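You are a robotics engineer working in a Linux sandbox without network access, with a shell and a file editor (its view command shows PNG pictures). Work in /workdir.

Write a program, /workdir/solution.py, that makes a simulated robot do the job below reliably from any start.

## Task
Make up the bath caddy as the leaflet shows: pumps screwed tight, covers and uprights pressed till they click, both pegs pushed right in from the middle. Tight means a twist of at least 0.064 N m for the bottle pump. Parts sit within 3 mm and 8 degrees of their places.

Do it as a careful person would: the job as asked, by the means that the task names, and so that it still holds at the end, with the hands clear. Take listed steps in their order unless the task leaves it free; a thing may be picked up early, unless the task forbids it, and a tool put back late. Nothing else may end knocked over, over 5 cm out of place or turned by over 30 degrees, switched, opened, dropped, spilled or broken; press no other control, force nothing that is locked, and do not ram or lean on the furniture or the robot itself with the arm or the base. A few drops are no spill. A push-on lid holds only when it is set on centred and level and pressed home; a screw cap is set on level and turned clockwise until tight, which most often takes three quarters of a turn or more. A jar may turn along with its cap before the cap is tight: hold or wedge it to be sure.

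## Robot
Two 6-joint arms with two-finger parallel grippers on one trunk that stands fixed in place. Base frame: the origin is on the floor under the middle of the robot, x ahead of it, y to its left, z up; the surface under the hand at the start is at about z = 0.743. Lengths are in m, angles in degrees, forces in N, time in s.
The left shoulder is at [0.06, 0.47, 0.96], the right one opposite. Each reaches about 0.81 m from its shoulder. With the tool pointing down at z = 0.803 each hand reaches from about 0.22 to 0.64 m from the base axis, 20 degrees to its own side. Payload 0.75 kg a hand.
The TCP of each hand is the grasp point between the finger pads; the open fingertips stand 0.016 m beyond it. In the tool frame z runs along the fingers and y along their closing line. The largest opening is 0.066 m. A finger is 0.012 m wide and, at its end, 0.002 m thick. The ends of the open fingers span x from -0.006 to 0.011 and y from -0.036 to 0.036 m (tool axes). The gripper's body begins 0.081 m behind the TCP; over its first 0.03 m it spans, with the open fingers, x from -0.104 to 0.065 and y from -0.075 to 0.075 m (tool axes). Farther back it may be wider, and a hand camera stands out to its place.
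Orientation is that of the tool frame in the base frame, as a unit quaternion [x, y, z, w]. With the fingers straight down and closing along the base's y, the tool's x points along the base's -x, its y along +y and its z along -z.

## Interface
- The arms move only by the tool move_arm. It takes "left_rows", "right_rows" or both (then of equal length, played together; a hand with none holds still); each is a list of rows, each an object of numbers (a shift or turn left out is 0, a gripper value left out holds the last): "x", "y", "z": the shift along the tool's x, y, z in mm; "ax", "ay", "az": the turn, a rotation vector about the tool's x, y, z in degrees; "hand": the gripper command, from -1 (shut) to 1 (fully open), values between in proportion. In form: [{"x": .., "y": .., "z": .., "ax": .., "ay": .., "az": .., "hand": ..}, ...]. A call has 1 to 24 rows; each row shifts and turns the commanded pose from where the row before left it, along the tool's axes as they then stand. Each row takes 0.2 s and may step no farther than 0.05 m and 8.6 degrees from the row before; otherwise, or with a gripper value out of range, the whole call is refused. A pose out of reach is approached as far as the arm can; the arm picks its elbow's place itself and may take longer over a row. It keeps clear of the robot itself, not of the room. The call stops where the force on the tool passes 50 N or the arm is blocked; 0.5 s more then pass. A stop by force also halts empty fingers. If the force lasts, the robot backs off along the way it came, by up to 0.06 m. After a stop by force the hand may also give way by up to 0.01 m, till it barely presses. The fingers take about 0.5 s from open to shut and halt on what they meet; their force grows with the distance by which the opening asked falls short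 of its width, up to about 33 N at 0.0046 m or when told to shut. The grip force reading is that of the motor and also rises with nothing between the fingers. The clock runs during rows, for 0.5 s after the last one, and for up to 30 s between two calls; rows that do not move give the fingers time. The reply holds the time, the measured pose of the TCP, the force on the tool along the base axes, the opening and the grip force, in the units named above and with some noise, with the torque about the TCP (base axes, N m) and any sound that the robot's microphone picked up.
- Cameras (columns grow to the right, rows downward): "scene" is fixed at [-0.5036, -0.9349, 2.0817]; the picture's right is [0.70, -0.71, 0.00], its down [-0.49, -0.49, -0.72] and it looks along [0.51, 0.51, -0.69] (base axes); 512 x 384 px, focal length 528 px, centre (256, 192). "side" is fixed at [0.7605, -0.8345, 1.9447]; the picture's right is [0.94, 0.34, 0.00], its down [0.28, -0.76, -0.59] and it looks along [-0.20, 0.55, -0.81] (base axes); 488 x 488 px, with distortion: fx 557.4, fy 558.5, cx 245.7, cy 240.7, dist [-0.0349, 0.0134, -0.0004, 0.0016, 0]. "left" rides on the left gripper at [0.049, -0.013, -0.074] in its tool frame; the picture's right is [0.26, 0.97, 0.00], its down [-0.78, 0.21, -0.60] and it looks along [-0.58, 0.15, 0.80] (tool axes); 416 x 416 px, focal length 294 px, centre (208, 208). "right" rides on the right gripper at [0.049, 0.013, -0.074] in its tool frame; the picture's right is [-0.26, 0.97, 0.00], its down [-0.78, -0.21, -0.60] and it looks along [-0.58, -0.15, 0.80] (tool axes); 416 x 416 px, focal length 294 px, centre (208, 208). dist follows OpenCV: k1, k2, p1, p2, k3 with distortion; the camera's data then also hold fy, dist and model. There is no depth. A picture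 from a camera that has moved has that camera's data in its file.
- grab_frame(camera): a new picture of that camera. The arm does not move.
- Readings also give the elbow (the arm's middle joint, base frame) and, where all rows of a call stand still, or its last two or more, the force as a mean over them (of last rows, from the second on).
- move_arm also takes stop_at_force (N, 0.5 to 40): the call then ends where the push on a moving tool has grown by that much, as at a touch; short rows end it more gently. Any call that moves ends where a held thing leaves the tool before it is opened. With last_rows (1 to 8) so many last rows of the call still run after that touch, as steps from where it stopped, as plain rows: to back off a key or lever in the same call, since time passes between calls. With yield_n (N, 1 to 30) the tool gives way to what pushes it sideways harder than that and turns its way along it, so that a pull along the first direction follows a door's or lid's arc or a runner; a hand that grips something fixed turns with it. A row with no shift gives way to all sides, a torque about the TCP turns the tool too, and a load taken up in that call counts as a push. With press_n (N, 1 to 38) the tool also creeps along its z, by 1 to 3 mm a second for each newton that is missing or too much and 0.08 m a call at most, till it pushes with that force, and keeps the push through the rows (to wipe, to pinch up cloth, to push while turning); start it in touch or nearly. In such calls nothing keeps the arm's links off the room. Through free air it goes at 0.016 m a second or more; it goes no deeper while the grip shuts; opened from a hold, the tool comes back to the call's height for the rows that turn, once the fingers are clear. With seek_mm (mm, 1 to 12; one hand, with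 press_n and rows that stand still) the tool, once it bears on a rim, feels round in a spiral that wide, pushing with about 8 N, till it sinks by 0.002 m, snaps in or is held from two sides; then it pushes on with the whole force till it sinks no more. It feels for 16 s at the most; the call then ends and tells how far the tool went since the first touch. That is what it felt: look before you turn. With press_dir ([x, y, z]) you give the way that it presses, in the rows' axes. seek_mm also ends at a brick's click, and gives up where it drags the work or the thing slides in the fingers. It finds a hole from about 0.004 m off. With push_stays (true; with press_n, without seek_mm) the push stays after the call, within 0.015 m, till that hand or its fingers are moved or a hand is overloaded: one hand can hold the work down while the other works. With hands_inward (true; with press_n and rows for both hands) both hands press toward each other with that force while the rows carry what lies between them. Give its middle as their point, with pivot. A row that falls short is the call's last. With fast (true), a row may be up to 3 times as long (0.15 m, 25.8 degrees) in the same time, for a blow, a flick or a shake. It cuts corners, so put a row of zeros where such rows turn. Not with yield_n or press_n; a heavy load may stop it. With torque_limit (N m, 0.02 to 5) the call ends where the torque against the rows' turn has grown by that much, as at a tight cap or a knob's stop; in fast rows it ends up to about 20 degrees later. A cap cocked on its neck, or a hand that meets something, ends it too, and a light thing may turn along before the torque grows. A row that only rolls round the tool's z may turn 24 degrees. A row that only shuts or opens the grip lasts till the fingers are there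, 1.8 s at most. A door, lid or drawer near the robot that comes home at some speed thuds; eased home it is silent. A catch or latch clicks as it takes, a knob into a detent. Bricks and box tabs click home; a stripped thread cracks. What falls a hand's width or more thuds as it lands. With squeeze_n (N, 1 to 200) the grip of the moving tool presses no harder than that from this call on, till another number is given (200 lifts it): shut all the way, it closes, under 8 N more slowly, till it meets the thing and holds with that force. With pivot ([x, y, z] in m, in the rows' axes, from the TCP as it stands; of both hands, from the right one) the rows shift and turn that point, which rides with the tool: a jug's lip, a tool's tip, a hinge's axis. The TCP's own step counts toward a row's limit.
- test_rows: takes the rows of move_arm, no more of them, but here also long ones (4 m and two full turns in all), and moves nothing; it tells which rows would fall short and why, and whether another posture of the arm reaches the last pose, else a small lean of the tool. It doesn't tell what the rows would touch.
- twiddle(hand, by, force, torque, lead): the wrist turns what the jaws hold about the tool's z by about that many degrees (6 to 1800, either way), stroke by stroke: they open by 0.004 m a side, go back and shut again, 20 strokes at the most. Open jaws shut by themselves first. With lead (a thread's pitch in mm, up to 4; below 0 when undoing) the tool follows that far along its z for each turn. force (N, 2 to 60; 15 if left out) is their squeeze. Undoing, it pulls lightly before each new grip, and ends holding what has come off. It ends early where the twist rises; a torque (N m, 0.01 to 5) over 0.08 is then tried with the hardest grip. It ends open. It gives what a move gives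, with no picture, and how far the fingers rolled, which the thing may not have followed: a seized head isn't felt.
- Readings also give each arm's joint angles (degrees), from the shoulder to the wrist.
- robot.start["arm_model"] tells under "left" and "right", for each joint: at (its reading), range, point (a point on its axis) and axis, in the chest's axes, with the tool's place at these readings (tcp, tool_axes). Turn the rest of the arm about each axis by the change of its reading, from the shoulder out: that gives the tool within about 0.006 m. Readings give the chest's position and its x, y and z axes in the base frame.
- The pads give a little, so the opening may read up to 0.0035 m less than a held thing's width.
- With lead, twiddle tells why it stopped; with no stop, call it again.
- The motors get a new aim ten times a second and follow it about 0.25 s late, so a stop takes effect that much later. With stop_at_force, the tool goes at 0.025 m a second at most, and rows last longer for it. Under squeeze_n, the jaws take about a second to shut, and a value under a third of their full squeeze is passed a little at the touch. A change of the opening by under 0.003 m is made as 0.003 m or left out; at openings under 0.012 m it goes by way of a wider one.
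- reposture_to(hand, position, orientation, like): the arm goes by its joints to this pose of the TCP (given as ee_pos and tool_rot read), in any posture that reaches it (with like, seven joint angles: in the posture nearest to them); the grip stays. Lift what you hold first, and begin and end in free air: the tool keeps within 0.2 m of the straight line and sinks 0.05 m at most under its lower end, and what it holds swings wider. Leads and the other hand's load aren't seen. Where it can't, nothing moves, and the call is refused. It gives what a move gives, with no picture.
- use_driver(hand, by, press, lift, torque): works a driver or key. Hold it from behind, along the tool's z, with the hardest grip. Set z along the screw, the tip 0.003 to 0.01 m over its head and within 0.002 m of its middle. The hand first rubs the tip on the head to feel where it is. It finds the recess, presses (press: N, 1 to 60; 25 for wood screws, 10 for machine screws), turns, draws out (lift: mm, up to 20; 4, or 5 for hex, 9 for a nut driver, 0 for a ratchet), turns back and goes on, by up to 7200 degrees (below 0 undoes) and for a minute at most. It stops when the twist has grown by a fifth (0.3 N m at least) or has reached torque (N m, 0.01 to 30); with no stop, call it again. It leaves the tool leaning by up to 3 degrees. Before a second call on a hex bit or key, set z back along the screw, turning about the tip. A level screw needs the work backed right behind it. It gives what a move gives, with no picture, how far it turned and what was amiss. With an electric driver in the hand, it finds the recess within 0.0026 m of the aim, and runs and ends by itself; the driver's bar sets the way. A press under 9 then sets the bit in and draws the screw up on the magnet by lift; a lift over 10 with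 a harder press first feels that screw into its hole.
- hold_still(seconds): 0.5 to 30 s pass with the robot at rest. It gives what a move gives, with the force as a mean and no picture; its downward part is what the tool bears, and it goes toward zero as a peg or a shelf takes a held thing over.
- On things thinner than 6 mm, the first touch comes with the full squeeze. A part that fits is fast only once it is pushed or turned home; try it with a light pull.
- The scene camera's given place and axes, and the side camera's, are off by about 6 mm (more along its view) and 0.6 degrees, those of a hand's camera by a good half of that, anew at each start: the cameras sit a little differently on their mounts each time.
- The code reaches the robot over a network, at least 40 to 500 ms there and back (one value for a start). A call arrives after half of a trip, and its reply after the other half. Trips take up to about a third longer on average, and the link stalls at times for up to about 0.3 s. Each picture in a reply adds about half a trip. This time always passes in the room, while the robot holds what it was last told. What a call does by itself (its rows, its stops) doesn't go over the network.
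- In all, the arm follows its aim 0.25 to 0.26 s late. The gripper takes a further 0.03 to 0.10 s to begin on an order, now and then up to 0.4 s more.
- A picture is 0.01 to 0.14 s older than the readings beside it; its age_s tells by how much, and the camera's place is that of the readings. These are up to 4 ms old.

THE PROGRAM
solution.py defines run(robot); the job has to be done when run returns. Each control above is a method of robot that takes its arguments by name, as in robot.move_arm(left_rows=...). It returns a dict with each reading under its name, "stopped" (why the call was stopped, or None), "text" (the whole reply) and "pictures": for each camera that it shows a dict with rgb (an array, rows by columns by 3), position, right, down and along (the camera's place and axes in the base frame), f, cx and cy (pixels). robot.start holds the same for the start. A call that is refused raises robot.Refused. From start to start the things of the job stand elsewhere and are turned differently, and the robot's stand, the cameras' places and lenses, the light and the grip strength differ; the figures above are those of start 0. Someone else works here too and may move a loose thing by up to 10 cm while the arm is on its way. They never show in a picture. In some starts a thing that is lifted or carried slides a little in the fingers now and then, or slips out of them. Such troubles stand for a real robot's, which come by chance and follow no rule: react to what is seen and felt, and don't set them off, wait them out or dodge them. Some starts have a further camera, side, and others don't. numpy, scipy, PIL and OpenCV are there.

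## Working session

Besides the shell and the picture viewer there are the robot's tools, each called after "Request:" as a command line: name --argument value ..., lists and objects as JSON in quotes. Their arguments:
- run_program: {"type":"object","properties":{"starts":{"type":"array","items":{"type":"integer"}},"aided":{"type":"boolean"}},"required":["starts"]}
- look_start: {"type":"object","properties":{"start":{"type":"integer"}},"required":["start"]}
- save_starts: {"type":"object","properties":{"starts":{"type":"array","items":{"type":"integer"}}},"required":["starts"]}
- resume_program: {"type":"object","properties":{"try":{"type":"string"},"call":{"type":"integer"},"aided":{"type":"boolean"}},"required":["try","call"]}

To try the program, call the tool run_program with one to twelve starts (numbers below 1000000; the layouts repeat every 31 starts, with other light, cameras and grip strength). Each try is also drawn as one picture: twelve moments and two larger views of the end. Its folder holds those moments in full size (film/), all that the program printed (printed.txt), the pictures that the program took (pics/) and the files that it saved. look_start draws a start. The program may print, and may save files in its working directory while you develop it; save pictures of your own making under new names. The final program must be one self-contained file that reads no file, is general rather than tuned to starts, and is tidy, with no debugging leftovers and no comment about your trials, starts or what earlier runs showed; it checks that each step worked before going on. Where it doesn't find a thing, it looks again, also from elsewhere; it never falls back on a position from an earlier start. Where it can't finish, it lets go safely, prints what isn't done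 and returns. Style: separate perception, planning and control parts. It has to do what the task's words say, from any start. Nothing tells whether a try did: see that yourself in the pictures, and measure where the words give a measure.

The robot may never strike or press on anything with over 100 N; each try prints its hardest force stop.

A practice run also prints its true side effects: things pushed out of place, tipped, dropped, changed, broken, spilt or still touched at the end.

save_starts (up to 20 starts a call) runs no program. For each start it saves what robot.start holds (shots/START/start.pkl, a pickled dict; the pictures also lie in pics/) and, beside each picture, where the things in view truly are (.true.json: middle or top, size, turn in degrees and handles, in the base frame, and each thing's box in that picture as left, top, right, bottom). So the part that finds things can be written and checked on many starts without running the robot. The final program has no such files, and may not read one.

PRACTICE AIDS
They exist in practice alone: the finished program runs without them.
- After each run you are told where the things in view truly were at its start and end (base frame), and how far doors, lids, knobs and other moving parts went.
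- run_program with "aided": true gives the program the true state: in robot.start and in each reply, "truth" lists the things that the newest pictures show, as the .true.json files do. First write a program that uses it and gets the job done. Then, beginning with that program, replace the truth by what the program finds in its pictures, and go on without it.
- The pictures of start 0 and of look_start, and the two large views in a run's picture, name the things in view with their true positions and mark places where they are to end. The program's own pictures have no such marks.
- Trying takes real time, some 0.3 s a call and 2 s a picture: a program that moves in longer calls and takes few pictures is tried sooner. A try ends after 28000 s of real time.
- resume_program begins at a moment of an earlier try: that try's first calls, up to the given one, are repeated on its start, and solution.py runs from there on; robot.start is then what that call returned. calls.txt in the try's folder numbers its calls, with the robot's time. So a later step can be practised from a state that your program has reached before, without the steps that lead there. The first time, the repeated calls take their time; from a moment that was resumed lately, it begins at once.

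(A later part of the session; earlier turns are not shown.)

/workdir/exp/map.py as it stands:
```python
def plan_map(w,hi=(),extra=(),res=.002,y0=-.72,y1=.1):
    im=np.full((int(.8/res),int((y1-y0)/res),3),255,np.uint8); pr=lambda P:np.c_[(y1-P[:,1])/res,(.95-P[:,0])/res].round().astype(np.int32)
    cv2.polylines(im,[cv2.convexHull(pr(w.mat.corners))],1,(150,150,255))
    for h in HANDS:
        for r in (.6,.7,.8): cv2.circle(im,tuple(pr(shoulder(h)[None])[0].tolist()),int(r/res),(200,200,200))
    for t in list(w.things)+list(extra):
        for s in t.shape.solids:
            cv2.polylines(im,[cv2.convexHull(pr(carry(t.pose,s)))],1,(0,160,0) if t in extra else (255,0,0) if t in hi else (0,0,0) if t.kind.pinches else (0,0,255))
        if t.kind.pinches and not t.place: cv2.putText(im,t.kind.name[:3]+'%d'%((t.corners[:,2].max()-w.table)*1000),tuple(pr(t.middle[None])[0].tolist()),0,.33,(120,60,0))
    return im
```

```bash
cd /workdir && wc -l src/* && cat src/56_pushes.py && cat tmp/a.py
```

```text
    28 src/00_header.py
    86 src/10_geometry.py
   185 src/20_kinematics.py
   111 src/30_shapes.py
   207 src/35_parts.py
   245 src/40_views.py
   112 src/42_calibrate.py
   233 src/44_detect.py
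   181 src/48_world.py
   128 src/50_paths.py
   320 src/54_grasps.py
    70 src/56_pushes.py
   185 src/60_arm.py
   110 src/70_hands.py
   309 src/80_handling.py
   172 src/90_task.py
  2682 total
# ======================================================================================================
# Planning: pushing a thing to where it can be taken
# ======================================================================================================

PUSHER = 3 * MM             # the fingers' opening
PUSH_STEP, PUSH_STEPS = 0.01, 12


@dataclass
class Push:
    hold: Hold              # where the fingertips come down
    tools: np.ndarray       # their way from there
    outcome: np.ndarray     # the pose that the thing should then have


def slides(world, thing):
    """For spots round a thing: a fingertip's places and the thing's poses, as the tip pushes squarely on the spot."""
    core, points = carry(thing.pose, thing.shape.core)[:, :2], carry(thing.pose, thing.shape.skin)
    lengthwise = heading(thing.pose[:, np.ptp(thing.shape.corners, axis=0).argmax()])
    for spin in range(0, 360, 90):
        frame = shift(*core.mean(0), world.table) @ turn("z", lengthwise + spin)
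        ahead, aside, _ = carry(inverse(frame), points).T
        for lever in [0.0] + [0.6 * end for end in (aside.min(), aside.max()) if abs(end) > 0.022]:
            curl = -lever / core.var(0).sum()
            step = screw(np.array([1, 0, 0, 0, 0, curl]) * PUSH_STEP / (1 - curl * lever))
            frames = frame @ np.array([np.linalg.matrix_power(step, count) for count in range(PUSH_STEPS + 1)])
            spot = np.array([ahead[np.abs(aside - lever) < 0.012].min(), lever, 5 * MM])
            tips = np.vstack([carry(frame, spot - [0.02, 0, 0]), carry(frames, [spot - [0.006, 0, 0]])[1:, 0]])
            yield tips, frames @ inverse(frame) @ thing.pose


def pushing_hold(world, thing, tips, others):
    """How many of the places the fingertips can pass at best, and the hold at the first one from which they do."""
    outward = turn("z", heading(tips[0] - shoulder(nearer_hand(tips[0]))))
    attitudes = [turn("y", -lean) @ TOOL_DOWN @ turn("z", roll) for lean in range(0, 61, 10) for roll in range(0, 360, 90)]
    tools = shift(*tips[0]) @ outward @ np.array(attitudes) @ shift(-PAD[0], 0, -FINGERTIP)
    found, best = plain_holds(tools, PUSHER, TABLE_RISE), (0, None)
    vet(world, found, others + [thing], (0,))
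    for hold in sorted((hold for hold in found if hold.cost < np.inf), key=lambda hold: hold.cost)[:5]:
        postures = posture(hold.hand, shift(*(tips - tips[0]).T) @ hold.tool)
        clear = clearance(world, hold.hand, np.nan_to_num(postures), gripper_points(PUSHER), others) > 2 * MM
        smooth = (joint_margin(postures) > 0) & (np.abs(postures - hold.posture).max(1) < 70)
        best = max(best, (int(np.cumprod(clear & smooth).sum()), hold), key=lambda choice: choice[0])
    return best


def pushes(world, thing, others):
    """The pushes that slide a thing over the mat without its meeting the others."""
    for tips, poses in slides(world, thing):
        points = carry(poses, thing.shape.skin[::3])
        gaps = np.minimum(distance_to(others, points, 3 * MM), -world.mat.distance(points) - 0.02).min(1)
        count, hold = pushing_hold(world, thing, tips[:int(np.cumprod(gaps > gaps[0] - 2 * MM).sum())], others)
        for end in range(count, 3, -4):
            yield Push(hold, shift(*(tips[1:end] - tips[0]).T) @ hold.tool, poses[end - 1])


def plan_push(world, thing):
    """The first of the fewest pushes after which a flat thing can well be taken, or None."""
    if thing.corners[:, 2].max() > world.table + 0.032:
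        return None
    others, front = world.others(thing), [(None, thing)]
    for _ in range(3):
        front = [(first or push, Thing(thing.kind, push.outcome))
                 for first, moved in front[:16] for push in pushes(world, moved, others)]
        costs = [least_cost(best_of_each_grasp(world, holds(world, moved.kind, moved.pose, TABLE_RISE), others))
                 for _, moved in front]
        if min(costs, default=np.inf) < 4.5:
            return front[np.argmin(costs)][0]
        front.sort(key=lambda state: reach_to(state[1].middle) - 2 * distance_to(others, state[1].corners, 0.06).mean())
    return None
exec(open('/workdir/exp/dev.py').read()); exec(open('/workdir/exp/map.py').read())
ims=[]
for f in ['011_start6/world','011_start7/world','011_start8/world','028_start14/cp901','028_start15/cp1104']:
    w=world_from(f'/workdir/runs/{f}.pkl'); hi=[]; ex=[]
    w.things=[t for t in w.things if t.place or t.kind.name not in('token','base') or '028' in f]
    for t in w.loose:
        if t.kind.name in('upright','pump') and not (takes_of(w,t) or takes_of(w,t,True)):
            hi.append(t); p0=t.pose
            for k in range(4):
                t0=time.time(); p=plan_push(w,t); print(f,t.kind.name,p and (round(angle_between(p.hold.tool[:3,2],-UP)),p.hold.tool[2,:2].round(1),len(p.tools)),'%.1fs'%(time.time()-t0))
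                if not p: break
                t.pose=p.outcome; ex.append(Thing(t.kind,t.pose)); ex+=[solid('x',block(4,4,4),pose=T@shift(PAD[0],0,FINGERTIP)) for T in [p.hold.tool,*p.tools]]
                if least_cost(takes_of(w,t))<7: break
            t.pose=p0
    ims.append(plan_map(w,hi,ex,y1=.25 if 'start6' in f else .1,y0=-.7 if 'start6' in f else -.55)[:260])
cv2.imwrite('/workdir/tmp/m.png',np.hstack(ims))
```

```bash
cd /workdir && cat src/00_header.py src/50_paths.py src/54_grasps.py
```

```text
"""Make up the bath caddy as its leaflet shows, with two arms and the cameras on their hands.

The file has five parts: geometry and models, perception, planning, control, and the task itself.
Lengths are in metres and angles in degrees, except in the part drawings, which are in millimetres.
"""
import contextlib
import functools
import heapq
import itertools
from collections import Counter
from dataclasses import dataclass, field, replace

import cv2
import numpy as np
from scipy import ndimage
from scipy.spatial import ConvexHull
from scipy.spatial.transform import Rotation

cv2.setNumThreads(1)

MM = 0.001
HANDS = ("left", "right")
SIDE = {"left": 1, "right": -1}
OTHER = {"left": "right", "right": "left"}


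class Trouble(Exception):
    """A step did not go as planned."""
# ======================================================================================================
# Planning: clearance, routes and viewpoints
# ======================================================================================================

FULL_OPENING = 0.066
FINGER = skin(finger_solids(0.0)[1::2], 8)
BODY_SOLIDS = [block((-30, 27), 160, (-103, -67)), block((33, 73), 70, (-103, -61)),
               block((-109, -30), 52, (-135, -80)), block(70, 80, (-225, -103))]
GRIPPER_BODY = skin(BODY_SOLIDS, 22)
TRUNK = solid("trunk", block((-200, 170), 1240, (0, 835)), block((-200, 80), 400, (0, 2000)),
              *(drum(170, -160, 40, 8) + shoulder(hand) / MM for hand in HANDS))
FAR_SIDE = solid("far side of the table", block((700, 1200), 1600, (0, 1060)))
AMPLE = 0.02


def gripper_points(opening):
    """Points all over the gripper, for one opening or many."""
    sides = np.repeat([0.5, -0.5, 0], [len(FINGER), len(FINGER), len(GRIPPER_BODY)])
    return np.vstack([FINGER, FINGER * [1, -1, 1], GRIPPER_BODY]) + np.multiply.outer(opening, np.outer(sides, [0, 1, 0]))


def room_for_arm(hand, q):
    """The room round an arm's gripper and forearm that the other arm keeps out of."""
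    frames = link_frames(hand, q)
    forearm = np.vstack([block(90, 90, (-45, 45)) + (inverse(frames[-1]) @ joint)[:3, 3] / MM for joint in frames[2:4]])
    return solid("arm", block((-125, 90), 190, (-250, -45)), block(80, 150, (-45, 30)), forearm, pose=frames[-1])


def clearance(world, hand, postures, points, obstacles):
    """For each posture, how far the forearm and points that ride with the tool stay from the obstacles.

    The table's height is known so well that a millimetre over it counts for five.
    """
    frames = link_frames(hand, postures)
    points = carry(frames[-1], points)
    gaps = np.minimum(distance_to(obstacles, points, AMPLE), 5 * (points[..., 2] - world.table)).min(-1)
    forearm = np.linspace(frames[2][..., :3, 3], frames[3][..., :3, 3], 8, axis=-2)
    return np.minimum(gaps, np.minimum(distance_to(obstacles, forearm, 0.07), forearm[..., 2] - world.table).min(-1) - 0.05)


def raised(hand, q, points, height, fold):
    """The posture with the elbow folded further and the shoulder lifted till the points clear the height."""
    q = q + np.array([0, -0.5, 1, 0, 0, 0]) * np.clip(150 - q[2], 0, fold)
    while q[1] > -60 and carry(forward(hand, q), points)[:, 2].min() < height:
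        q = q - [0, 2, 0, 0, 0, 0]
    return q


def rounded(hand, corners):
    """Evenly spaced postures through the corners, with the bends smoothed."""
    postures, marks = measure_path(hand, np.array(corners), 15, 5)
    postures = respace(postures, marks, np.linspace(0, marks[-1], int(marks[-1]) + 3))
    for _ in range(3):
        postures[1:-1] = (postures[:-2] + postures[1:-1] + postures[2:]) / 3
    return postures


def shortfall(world, hand, path, points, obstacles):
    """By how much a path comes nearer to the obstacles than it need, given how near its ends are."""
    gaps = clearance(world, hand, path, points, obstacles)
    ramp = np.arange(len(path)) * 0.003 - 0.003
    return np.max(np.minimum(np.minimum(gaps[0] + ramp, gaps[-1] + ramp[::-1]), 0.9 * AMPLE) - gaps)


def plan_route(world, hand, start, goal, points, obstacles):
    """Postures from start to goal, as low as they can pass clear of the obstacles."""
    routes = []
    for height, fold in ((0, 0), (0.10, 0), (0.15, 0), (0.22, 0), (0.15, 25), (0.22, 25), (0.28, 0), (0.15, 50),
                         (0.22, 50), (0.28, 30), (0.34, 50), (0.28, 75)):
        ends = [raised(hand, q, points, world.table + height, fold) for q in (start, goal)]
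        path = rounded(hand, [start, *ends, goal])
        routes.append((shortfall(world, hand, path, points, obstacles), path))
        if routes[-1][0] <= 0:
            break
    lack, path = min(routes, key=lambda route: route[0])
    if lack > AMPLE:
        raise Trouble(f"the {hand} arm has no clear way")
    return path


def lookouts(world, hand, targets, distances, lowest, obstacles):
    """A few hundred clear postures whose cameras aim at the targets from a range of distances and elevations."""
    rng, count, points = world.rng, 6000, gripper_points(FULL_OPENING)[::2]
    cameras = (shift(*targets[rng.integers(len(targets), size=count)].T) @ turn("z", rng.uniform(0, 360, count))
               @ turn("y", rng.uniform(lowest, 90, count)) @ shift(-rng.uniform(*distances, count)) @ turn("y", 90)
               @ turn("z", rng.uniform(0, 360, count)) @ turn("x", -14))
    postures = posture(hand, cameras @ inverse(world.calibration[hand].mount))
    plain = (np.abs(postures[:, 0] + 25 * SIDE[hand]) < 55) & (postures[:, 1] > -35) & (np.abs(postures[:, 3]) < 100)
    postures = postures[plain & (joint_margin(postures) > 6)][:900]
    return postures[clearance(world, hand, postures, points, obstacles + [FAR_SIDE]) > 0.9 * AMPLE][:400]


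def sight_lines(world, hand, postures, targets):
    """For each posture and target, the line to the camera, and whether it shows between the open fingers."""
    cameras = forward(hand, postures) @ world.calibration[hand].mount
    local = carry(inverse(cameras), targets)
    across, down = np.abs(local[..., 0]) / np.abs(local[..., 2]), local[..., 1] / np.abs(local[..., 2])
    seen = (local[..., 2] > 0) & (across < 0.66) & (np.abs(down) < 0.66) & ((down < -0.3) | (across < 0.25))
    return cameras[:, None, :3, 3] - targets, seen


def plan_views(world, hand, postures, targets, screens, count, start, variety):
    """Some of the postures, in a short tour, that show all the targets past the screens from several sides.

    With variety, postures unlike those already chosen are preferred; without it, those near the start.
    """
    lines, seen = sight_lines(world, hand, postures, targets)
    for row, line in zip(seen, lines):
        row[row] = unhidden(targets[row], targets[0] + line[0], screens)
    gains = seen / np.linalg.norm(lines, axis=-1)
    appeal = np.ones(len(postures)) if variety else 1 / (400 + np.linalg.norm(postures - start, axis=1))
    chosen = []
    for _ in range(min(count, len(postures))):
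        best = np.argmax(gains.sum(1) * appeal)
        chosen.append(postures[best])
        gains *= np.where(seen[best], np.clip(angle_between(lines, lines[best]) / 60, 0.15, 0.6), 1)
        appeal *= np.clip(np.linalg.norm((postures - postures[best]) / [60, 60, 60, 60, 60, 120], axis=1), 0, 1) ** variety
    return short_tour(start, chosen)


def short_tour(start, postures):
    def length(tour):
        return np.linalg.norm(np.diff([start, *tour], axis=0) * [2, 2, 1.5, 1, 1, 1], axis=1).sum()

    tour = sorted(postures, key=lambda q: q[5])
    for i, j in list(itertools.combinations(range(len(tour) + 1), 2)) * 4:
        tour = min(tour, tour[:i] + tour[i:j][::-1] + tour[j:], key=length)
    return tour
# ======================================================================================================
# Planning: grasps, and moves by way of the table
# ======================================================================================================

PAD = np.array([3.5, 0, 8]) * MM        # the spot between the pads where a thing is held
FINGERTIP = 16.6 * MM
CLOSING = {"x": turn("z", 90), "y": np.eye(4), "z": turn("x", 90)}
SPARES = (24, 15, 9, 5)                 # millimetres by which the fingers may open wider than a thing
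TABLE_RISE = 0.05


@dataclass(eq=False)
class Hold:
    """A way for a hand to meet a thing at some pose."""
    hand: str
    grasp: int              # holds with the same hand and grasp have the thing the same way in the fingers
    tool: np.ndarray
    posture: np.ndarray
    above: np.ndarray       # the posture from which the tool comes straight down
    width: float
    cost: float
    opening: float = None   # how wide the fingers can open there, once that has been worked out

    @property
    def rise(self):
        return forward(self.hand, self.above)[2, 3] - self.tool[2, 3]


def leaning(frame, leans):
    """Tool poses that close along the frame's y, come down its z or lean from it, and face either way."""
    return np.array([frame @ turn("y", lean) @ TOOL_DOWN @ turn("z", flip) for lean in leans for flip in (0, 180)])


@functools.cache
def grasps(kind, scale):
    """The tool's poses on a thing, with the width held and a cost for each."""
    rows = []
    for pinch, shallow in itertools.product(kind.pinches, (0, 1)):
        frame = shift(*np.array(pinch.point) * MM * scale) @ turn("z", pinch.spin) @ CLOSING[pinch.axis]
        leans = range(-60, 61, 15) if pinch.sunk else range(0, 360 if kind.period == 360 else 181, 15)
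        width = pinch.width * MM * scale
        rows += [(tool, width, pinch.cost + 0.6 * shallow)
                 for tool in leaning(frame, leans) @ shift(*-PAD - shallow * 4 * MM * UP)
                 if pinch.sunk or kind.shape.distance(carry(tool, gripper_points(width + 2 * MM))).min() > 0]
    return tuple(np.array(column) for column in zip(*rows))


def reachable(tools, names, widths, costs, rise, least_margin=1.0):
    """The holds at those of the tool poses that an arm can come down on from rise higher."""
    costs = costs + 0.5 * (angle_between(tools[:, :3, 2], -UP) / 45) ** 2 + 4 * np.abs(tools[:, 2, 1])
    costs = costs + np.clip(-tools[:, 2, 0], 0, 1)          # the camera sees little from the lower side
    found = []
    for hand in HANDS:
        low, _, high = postures = posture(hand, shift(z=[[0], [rise / 2], [rise]]) @ tools)
        margin, sweep = joint_margin(postures).min(0), np.abs(high - low).max(1)
        total = costs + np.clip(1 - margin / 10, 0, 1) + sweep / 100 + np.abs(low[:, 3]) / 400
        found += [Hold(hand, names[i], tools[i], low[i], high[i], widths[i], total[i])
                  for i in np.flatnonzero((margin > least_margin) & (sweep < 57 - 2 * least_margin))]
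    return found


def grasps_at(world, kind, pose):
    """The tool poses, from above, on a thing at a pose, with the number, width and cost of each one's grasp."""
    tools, widths, costs = grasps(kind, world.scale)
    poses = alike(kind, pose)
    slopes = np.einsum("pk,gkj->pgj", poses[:, 2, :3], tools[:, :3, :3])
    p, g = np.nonzero((np.abs(slopes[..., 1]) < 0.6) & (slopes[..., 2] < 0.05))
    return poses[p] @ tools[g], g, widths[g], costs[g]


def holds(world, kind, pose, rise):
    """All the ways in which the hands reach a thing at a pose, whatever may be in the way."""
    return reachable(*grasps_at(world, kind, pose), rise)


def skewed_holds(world, thing, rise):
    """Holds that meet a thing askew, so that it has to turn into line as the fingers shut."""
    tools, names, widths, costs = grasps_at(world, thing.kind, thing.pose)
    found = []
    for lean, spin in itertools.product(range(-30, 31, 10), range(-45, 46, 15)):
        skew = about(PAD, turn("z", spin) @ turn("x", lean))
        slant = angle_between(skew[:3, 1], [0, 1, 0])
        needed = (widths + 16 * MM * np.sin(np.radians(slant))) / np.cos(np.radians(slant))
        fit = needed < FULL_OPENING - 5 * MM
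        found += reachable(tools[fit] @ skew, names[fit], needed[fit], costs[fit] + 1 + slant / 5, rise)
    found = sorted(found, key=lambda hold: hold.cost)[:3000]
    return [hold for hold in found if thing.distance(carry(hold.tool, gripper_points(hold.width + 4 * MM))).min() > 0]


def vet(world, found, obstacles, spares=SPARES):
    """Choose how wide the fingers open at each hold, and add to its cost what the lack of room is worth."""
    for hand in {hold.hand for hold in found}:
        group = [hold for hold in found if hold.hand == hand]
        postures, widths = np.array([hold.posture for hold in group]), np.array([hold.width for hold in group])
        rooms, openings = np.full(len(group), -np.inf), widths.copy()
        index = np.arange(len(group))
        for spare in spares:
            index = index[rooms[index] < spare / 2 + 1]
            if len(index):
                trial = np.minimum(widths[index] + spare * MM, FULL_OPENING)
                gaps = clearance(world, hand, postures[index], gripper_points(trial), obstacles + [TRUNK]) / MM
                openings[index] = np.where(gaps > rooms[index] + 0.1, trial, openings[index])
                rooms[index] = np.maximum(rooms[index], np.minimum(gaps, spare / 2 + 1))
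                index = index[gaps > -25]
        shut_rooms = clearance(world, hand, postures, gripper_points(widths), obstacles) / MM
        for hold, room, shut_room, opening in zip(group, rooms, shut_rooms, openings):
            hold.opening, room = opening, min(room, 2 * shut_room)
            hold.cost += (max(8 - room, 0) / 4) ** 2 if room > 0.3 else np.inf


def best_of_each_grasp(world, found, obstacles):
    """For each hand and grasp the cheapest of the holds that has room."""
    waiting, best = sorted(found, key=lambda hold: hold.cost), {}
    while waiting:
        vet(world, waiting[:150], obstacles)
        for hold in waiting[:150]:
            best[hold.hand, hold.grasp] = min(best.get((hold.hand, hold.grasp), hold), hold, key=lambda hold: hold.cost)
        bound = min(hold.cost for hold in best.values()) + 9
        waiting = [hold for hold in waiting[150:] if hold.cost <= min(bound, best.get((hold.hand, hold.grasp), hold).cost)]
    return [hold for hold in best.values() if hold.cost < np.inf]


def best_pair(takes, leaves):
    """The cheapest way to take a thing and leave it with the same grasp: its cost and the two holds."""
    cheapest = {(hold.hand, hold.grasp): hold for hold in sorted(takes, key=lambda hold: -hold.cost)}
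    pairs = ((cheapest.get((leave.hand, leave.grasp)), leave) for leave in leaves)
    return min(((take.cost + leave.cost, take, leave) for take, leave in pairs if take),
               key=lambda pair: pair[0], default=(np.inf, None, None))


@dataclass
class Move:
    """The first leg of the cheapest way to bring a thing somewhere."""
    thing: Thing
    take: Hold
    destination: np.ndarray
    cost: float
    final: bool


def best_chain(world, thing, chains, bound=np.inf):
    """The best of some chains of stations, each with a cost of its own; holds are vetted only when they lead."""
    queue = sorted((cost, i) for i, (cost, _) in enumerate(chains))
    while queue and queue[0][0] < bound:
        estimate, i = heapq.heappop(queue)
        own_cost, stations = chains[i]
        legs = [best_pair(*pair) for pair in zip(stations, stations[1:])]
        cost = own_cost + sum(leg[0] for leg in legs)
        if cost <= estimate + 0.3:
            unvetted = {hold: None for leg in legs for hold in leg[1:] if hold.opening is None}
            if not unvetted:
                _, take, leave = legs[0]
                destination = leave.tool @ inverse(grasps(thing.kind, world.scale)[0][leave.grasp])
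                return Move(thing, take, destination, cost, len(legs) == 1)
            vet(world, list(unvetted), world.others(thing))
        heapq.heappush(queue, (cost, i))
    return None


def free_poses(world, thing, rests, count, reserved=()):
    """Random poses on the mat, within easy reach, that leave a thing well clear of all else."""
    rng, tries = world.rng, 25 * count
    attitudes = np.array([resting_pose(thing.kind, rest, world.scale) for rest in rests])
    spots = np.c_[rng.uniform(0.26, 0.7, tries), rng.uniform(-0.6, 0.6, tries), np.full(tries, world.table)]
    poses = shift(*spots.T) @ turn("z", rng.uniform(0, 360, tries)) @ attitudes[rng.integers(len(rests), size=tries)]
    poses = poses[reach_to(spots) < 0.69]
    points = carry(poses, thing.shape.skin[::len(thing.shape.skin) // 50])
    obstacles = [*world.others(thing), *reserved, FAR_SIDE]
    gaps = np.minimum(distance_to(obstacles, points, 0.04), -world.mat.distance(points)).min(1)
    return poses[gaps > 0.028][:count]


def table_rests(kind):
    """The ways in which a thing may safely be left on the table."""
    return [rest for rest in kind.rests if not rest.hidden][:1 if kind.name in ("pump", "upright") else 3]


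def pick_rise(thing):
    """How far a thing is lifted straight up, to come out of any rack."""
    return 0.08 if thing.kind.name in ("pump", "upright") and thing.pose[2, 2] > 0.7 else TABLE_RISE


def least_cost(found):
    return min((hold.cost for hold in found), default=np.inf)


def takes_of(world, thing, skewed=False):
    """The holds by which a thing can be picked up; those that have failed on it cost more."""
    rise = pick_rise(thing)
    found = skewed_holds(world, thing, rise) if skewed else holds(world, thing.kind, thing.pose, rise)
    for hold in found:
        hold.cost += 0.7 * world.failures[thing.kind, hold.hand, hold.grasp]
    return best_of_each_grasp(world, found, world.others(thing))


def plan_move(world, thing, takes, goal, rise):
    """A move of a thing to the goal, or to a spot on the table from which a new grasp gets it there."""
    leaves = best_of_each_grasp(world, holds(world, thing.kind, goal, rise), world.others(thing))
    direct = best_chain(world, thing, [(0, (takes, leaves))])
    bound = direct.cost if direct else np.inf
    if 3.5 + least_cost(takes) + least_cost(leaves) >= bound:
        return direct
    stops = [(np.linalg.norm(pose[:3, 3] - thing.middle), holds(world, thing.kind, pose, TABLE_RISE))
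             for pose in free_poses(world, thing, table_rests(thing.kind), 150)]
    once = [(3 + way, (takes, stop, leaves)) for way, stop in stops]
    twice = [(6 + way, (takes, stop, then, leaves)) for (way, stop), (_, then) in itertools.permutations(stops[:35], 2)]
    return best_chain(world, thing, once, bound) or direct or best_chain(world, thing, twice)


def plan_clearing(world, thing, reserved):
    """A move of a thing to a free spot nearby, away from the reserved things."""
    takes = takes_of(world, thing) or takes_of(world, thing, skewed=True)
    rests = [thing.rest] if thing.rest in table_rests(thing.kind) else table_rests(thing.kind)
    chains = [(4 * np.linalg.norm(pose[:3, 3] - thing.middle), (takes, holds(world, thing.kind, pose, TABLE_RISE)))
              for pose in free_poses(world, thing, rests, 150, reserved)]
    return best_chain(world, thing, chains)


def in_the_way(world, thing, found):
    """The loose things that keep the fingers from the best of some holds on a thing, and the room that it needs."""
    loose = [other for other in world.loose if other is not thing]
    found = best_of_each_grasp(world, found, world.others(thing, *loose))
    if not found:
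        return [], []
    hold = min(found, key=lambda hold: hold.cost)
    points = carry(hold.tool, gripper_points(hold.opening))
    room = solid("room", np.vstack([points, points * [1, 1, 0]]) / MM)
    return [other for other in loose if other.distance(points).min() < MM], [room]


def best_hold(world, candidates, obstacles, spares):
    """The cheapest of some holds once they are vetted."""
    waiting, vetted = sorted(candidates, key=lambda hold: hold.cost), []
    while waiting and waiting[0].cost < least_cost(vetted):
        vet(world, waiting[:50], obstacles, spares)
        vetted, waiting = vetted + waiting[:50], waiting[50:]
    if least_cost(vetted) == np.inf:
        raise Trouble("the hand does not get there")
    return min(vetted, key=lambda hold: hold.cost)


def plain_holds(tools, width, rise, costs=0.0, hands=HANDS):
    found = reachable(tools, np.zeros(len(tools)), np.full(len(tools), width), costs, rise, -2.0)
    return [hold for hold in found if hold.hand in hands]


def plan_leave(world, arm, poses, rise):
    """A hold at which an arm leaves its load, just as it sits in the fingers, at the nearest of some poses."""
    thing = arm.load
    tools = np.reshape([alike(thing.kind, pose) for pose in poses], (-1, 4, 4)) @ inverse(arm.load_pose)
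    ways = np.linalg.norm(tools[:, :3, 3] - thing.middle, axis=1)
    return best_hold(world, plain_holds(tools, arm.opening + MM, rise, 4 * ways, [arm.hand]), world.others(thing), SPARES)


def plan_unloading(world, arm):
    """A pose on the table at which an arm can leave its load: flat if the grasp allows, else nearly so."""
    flat = [rest.attitude for rest in arm.load.kind.rests if not rest.hidden]
    tipped = [turn("y", lean) @ TOOL_DOWN @ arm.load_pose for lean in (-45, 45)]
    for attitudes, lift in itertools.product((flat[:1], flat, tipped), (0, 6, 14)):
        poses = free_poses(world, arm.load, [Rest(attitude, lift=lift) for attitude in attitudes], 100)
        with contextlib.suppress(Trouble):
            return plan_leave(world, arm, poses, TABLE_RISE).tool @ arm.load_pose
    raise Trouble(f"there is no room to put the {arm.load.kind.name} down")


def plan_press(world, thing):
    """A hold at which the fingertips stand on the middle of a thing's top."""
    top = thing.pose @ shift(z=thing.shape.corners[:, 2].max())
    tools = np.vstack([leaning(frame, range(-50, 51, 10)) for frame in alike(thing.kind, top)])
    lower_edge = PAD[0] - 5 * MM * np.clip(tools[:, 2, 0] / 0.15, -1, 1)
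    width = 15 * MM if thing.kind.name == "cover" else 11 * MM
    return best_hold(world, plain_holds(tools @ shift(-lower_edge, 0, -FINGERTIP), width, 0.035), world.others(thing), (1,))


def plan_squeeze(world, peg):
    """A hold at which the fingers close on a peg's head and the far side of its tenon, over the peg's point."""
    seat, size = world.seat(peg.place), MM * world.scale
    gap = max(0.0, -(inverse(seat) @ peg.pose)[0, 3])
    middle = min(-5.1 * size - min(gap, 3 * MM) / 2, 28 * MM - gap - 21.8 * size)
    tools = leaning(seat @ shift(middle, 0, 10 * size) @ CLOSING["x"], range(-60, 61, 10)) @ shift(-PAD[0], 0, -FINGERTIP)
    tools = shift(z=5 * MM * np.abs(tools[:, 2, 0])) @ tools
    width = 2 * (middle + gap + 21.8 * size)
    return best_hold(world, plain_holds(tools, width, 0.035), world.others(*world.caddy), (16,))


def plan_stroke(world, pump):
    """A hold on a pump's collar from straight above, and how far the wrist can then turn clockwise."""
    hand = nearer_hand(pump.middle)
    tool = shift(*carry(pump.pose, [0, 0, 61 * MM * world.scale]) + FINGERTIP * UP) @ TOOL_DOWN
    tools = tool @ turn("z", np.arange(-160, 161, 10) - np.nan_to_num(posture(hand, tool)[5]))
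    width, spare = 26 * MM * world.scale, 16
    clear = clearance(world, hand, posture(hand, tools), gripper_points(width + spare * MM),
                      world.others(*world.caddy)) > 0.004
    stretches, _ = ndimage.label(clear)
    longest = np.flatnonzero(stretches == np.bincount(stretches, clear).argmax())
    hold = best_hold(world, plain_holds(tools[longest[:1]], width, 0.047, hands=[hand]), [], (spare,))
    return hold, 10.0 * (len(longest) - 1)


def stations_for_base(world):
    """Places for the base from which a hand can screw on every pump, best first, with the loose things in the way."""
    base = world.base
    x, y, spin = (grid.ravel() for grid in np.meshgrid(np.arange(0.3, 0.53, 0.008), np.arange(-0.2, 0.201, 0.008),
                                                       np.arange(-120, 121, 5)))
    poses = np.vstack([[base.pose], shift(x, y, world.table) @ turn("z", heading(base.pose[:, 0]) + spin)])
    necks = carry(poses, np.array([(*pocket, 0) for pocket in BOTTLE_POCKETS.values()]) * MM * world.scale)
    reach = reach_to(necks).max(1)
    overhang = world.mat.distance(carry(poses, base.shape.corners[::2])).max(1)
    costs = (np.r_[0, 2 + np.abs(spin) / 120] + 3 * np.linalg.norm(poses[:, :3, 3] - base.pose[:3, 3], axis=1)
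             + 2 * poses[:, 0, 0] ** 2 + 6 * np.abs(poses[:, 1, 3]) + 12 * np.abs(poses[:, 0, 3] - 0.4)
             + 80 * np.clip(reach - 0.555, 0, 1) + 40 * np.clip(overhang + 0.01, 0, 1))
    fit = (reach < 0.587) & (overhang < 0.025)
    poses, costs, others = poses[fit], costs[fit], world.others(base)
    half, to_base = base.shape.corners.max(0)[:2], inverse(poses)
    gaps = np.array([(np.abs(carry(to_base, carry(thing.pose, thing.shape.skin[::3]))[..., :2]) - half).max(-1).min(-1)
                     for thing in others])
    fixed = np.array([[thing in world.fixtures] for thing in others])
    costs += np.where(gaps < 0.01, np.where(fixed, np.inf, 2.5), np.clip(1 - gaps / 0.025, 0, 1)).sum(0)
    return [(poses[i], [thing for thing, gap in zip(others, gaps[:, i]) if gap < 0.01])
            for i in np.argsort(costs)[:1500] if costs[i] < np.inf]
```

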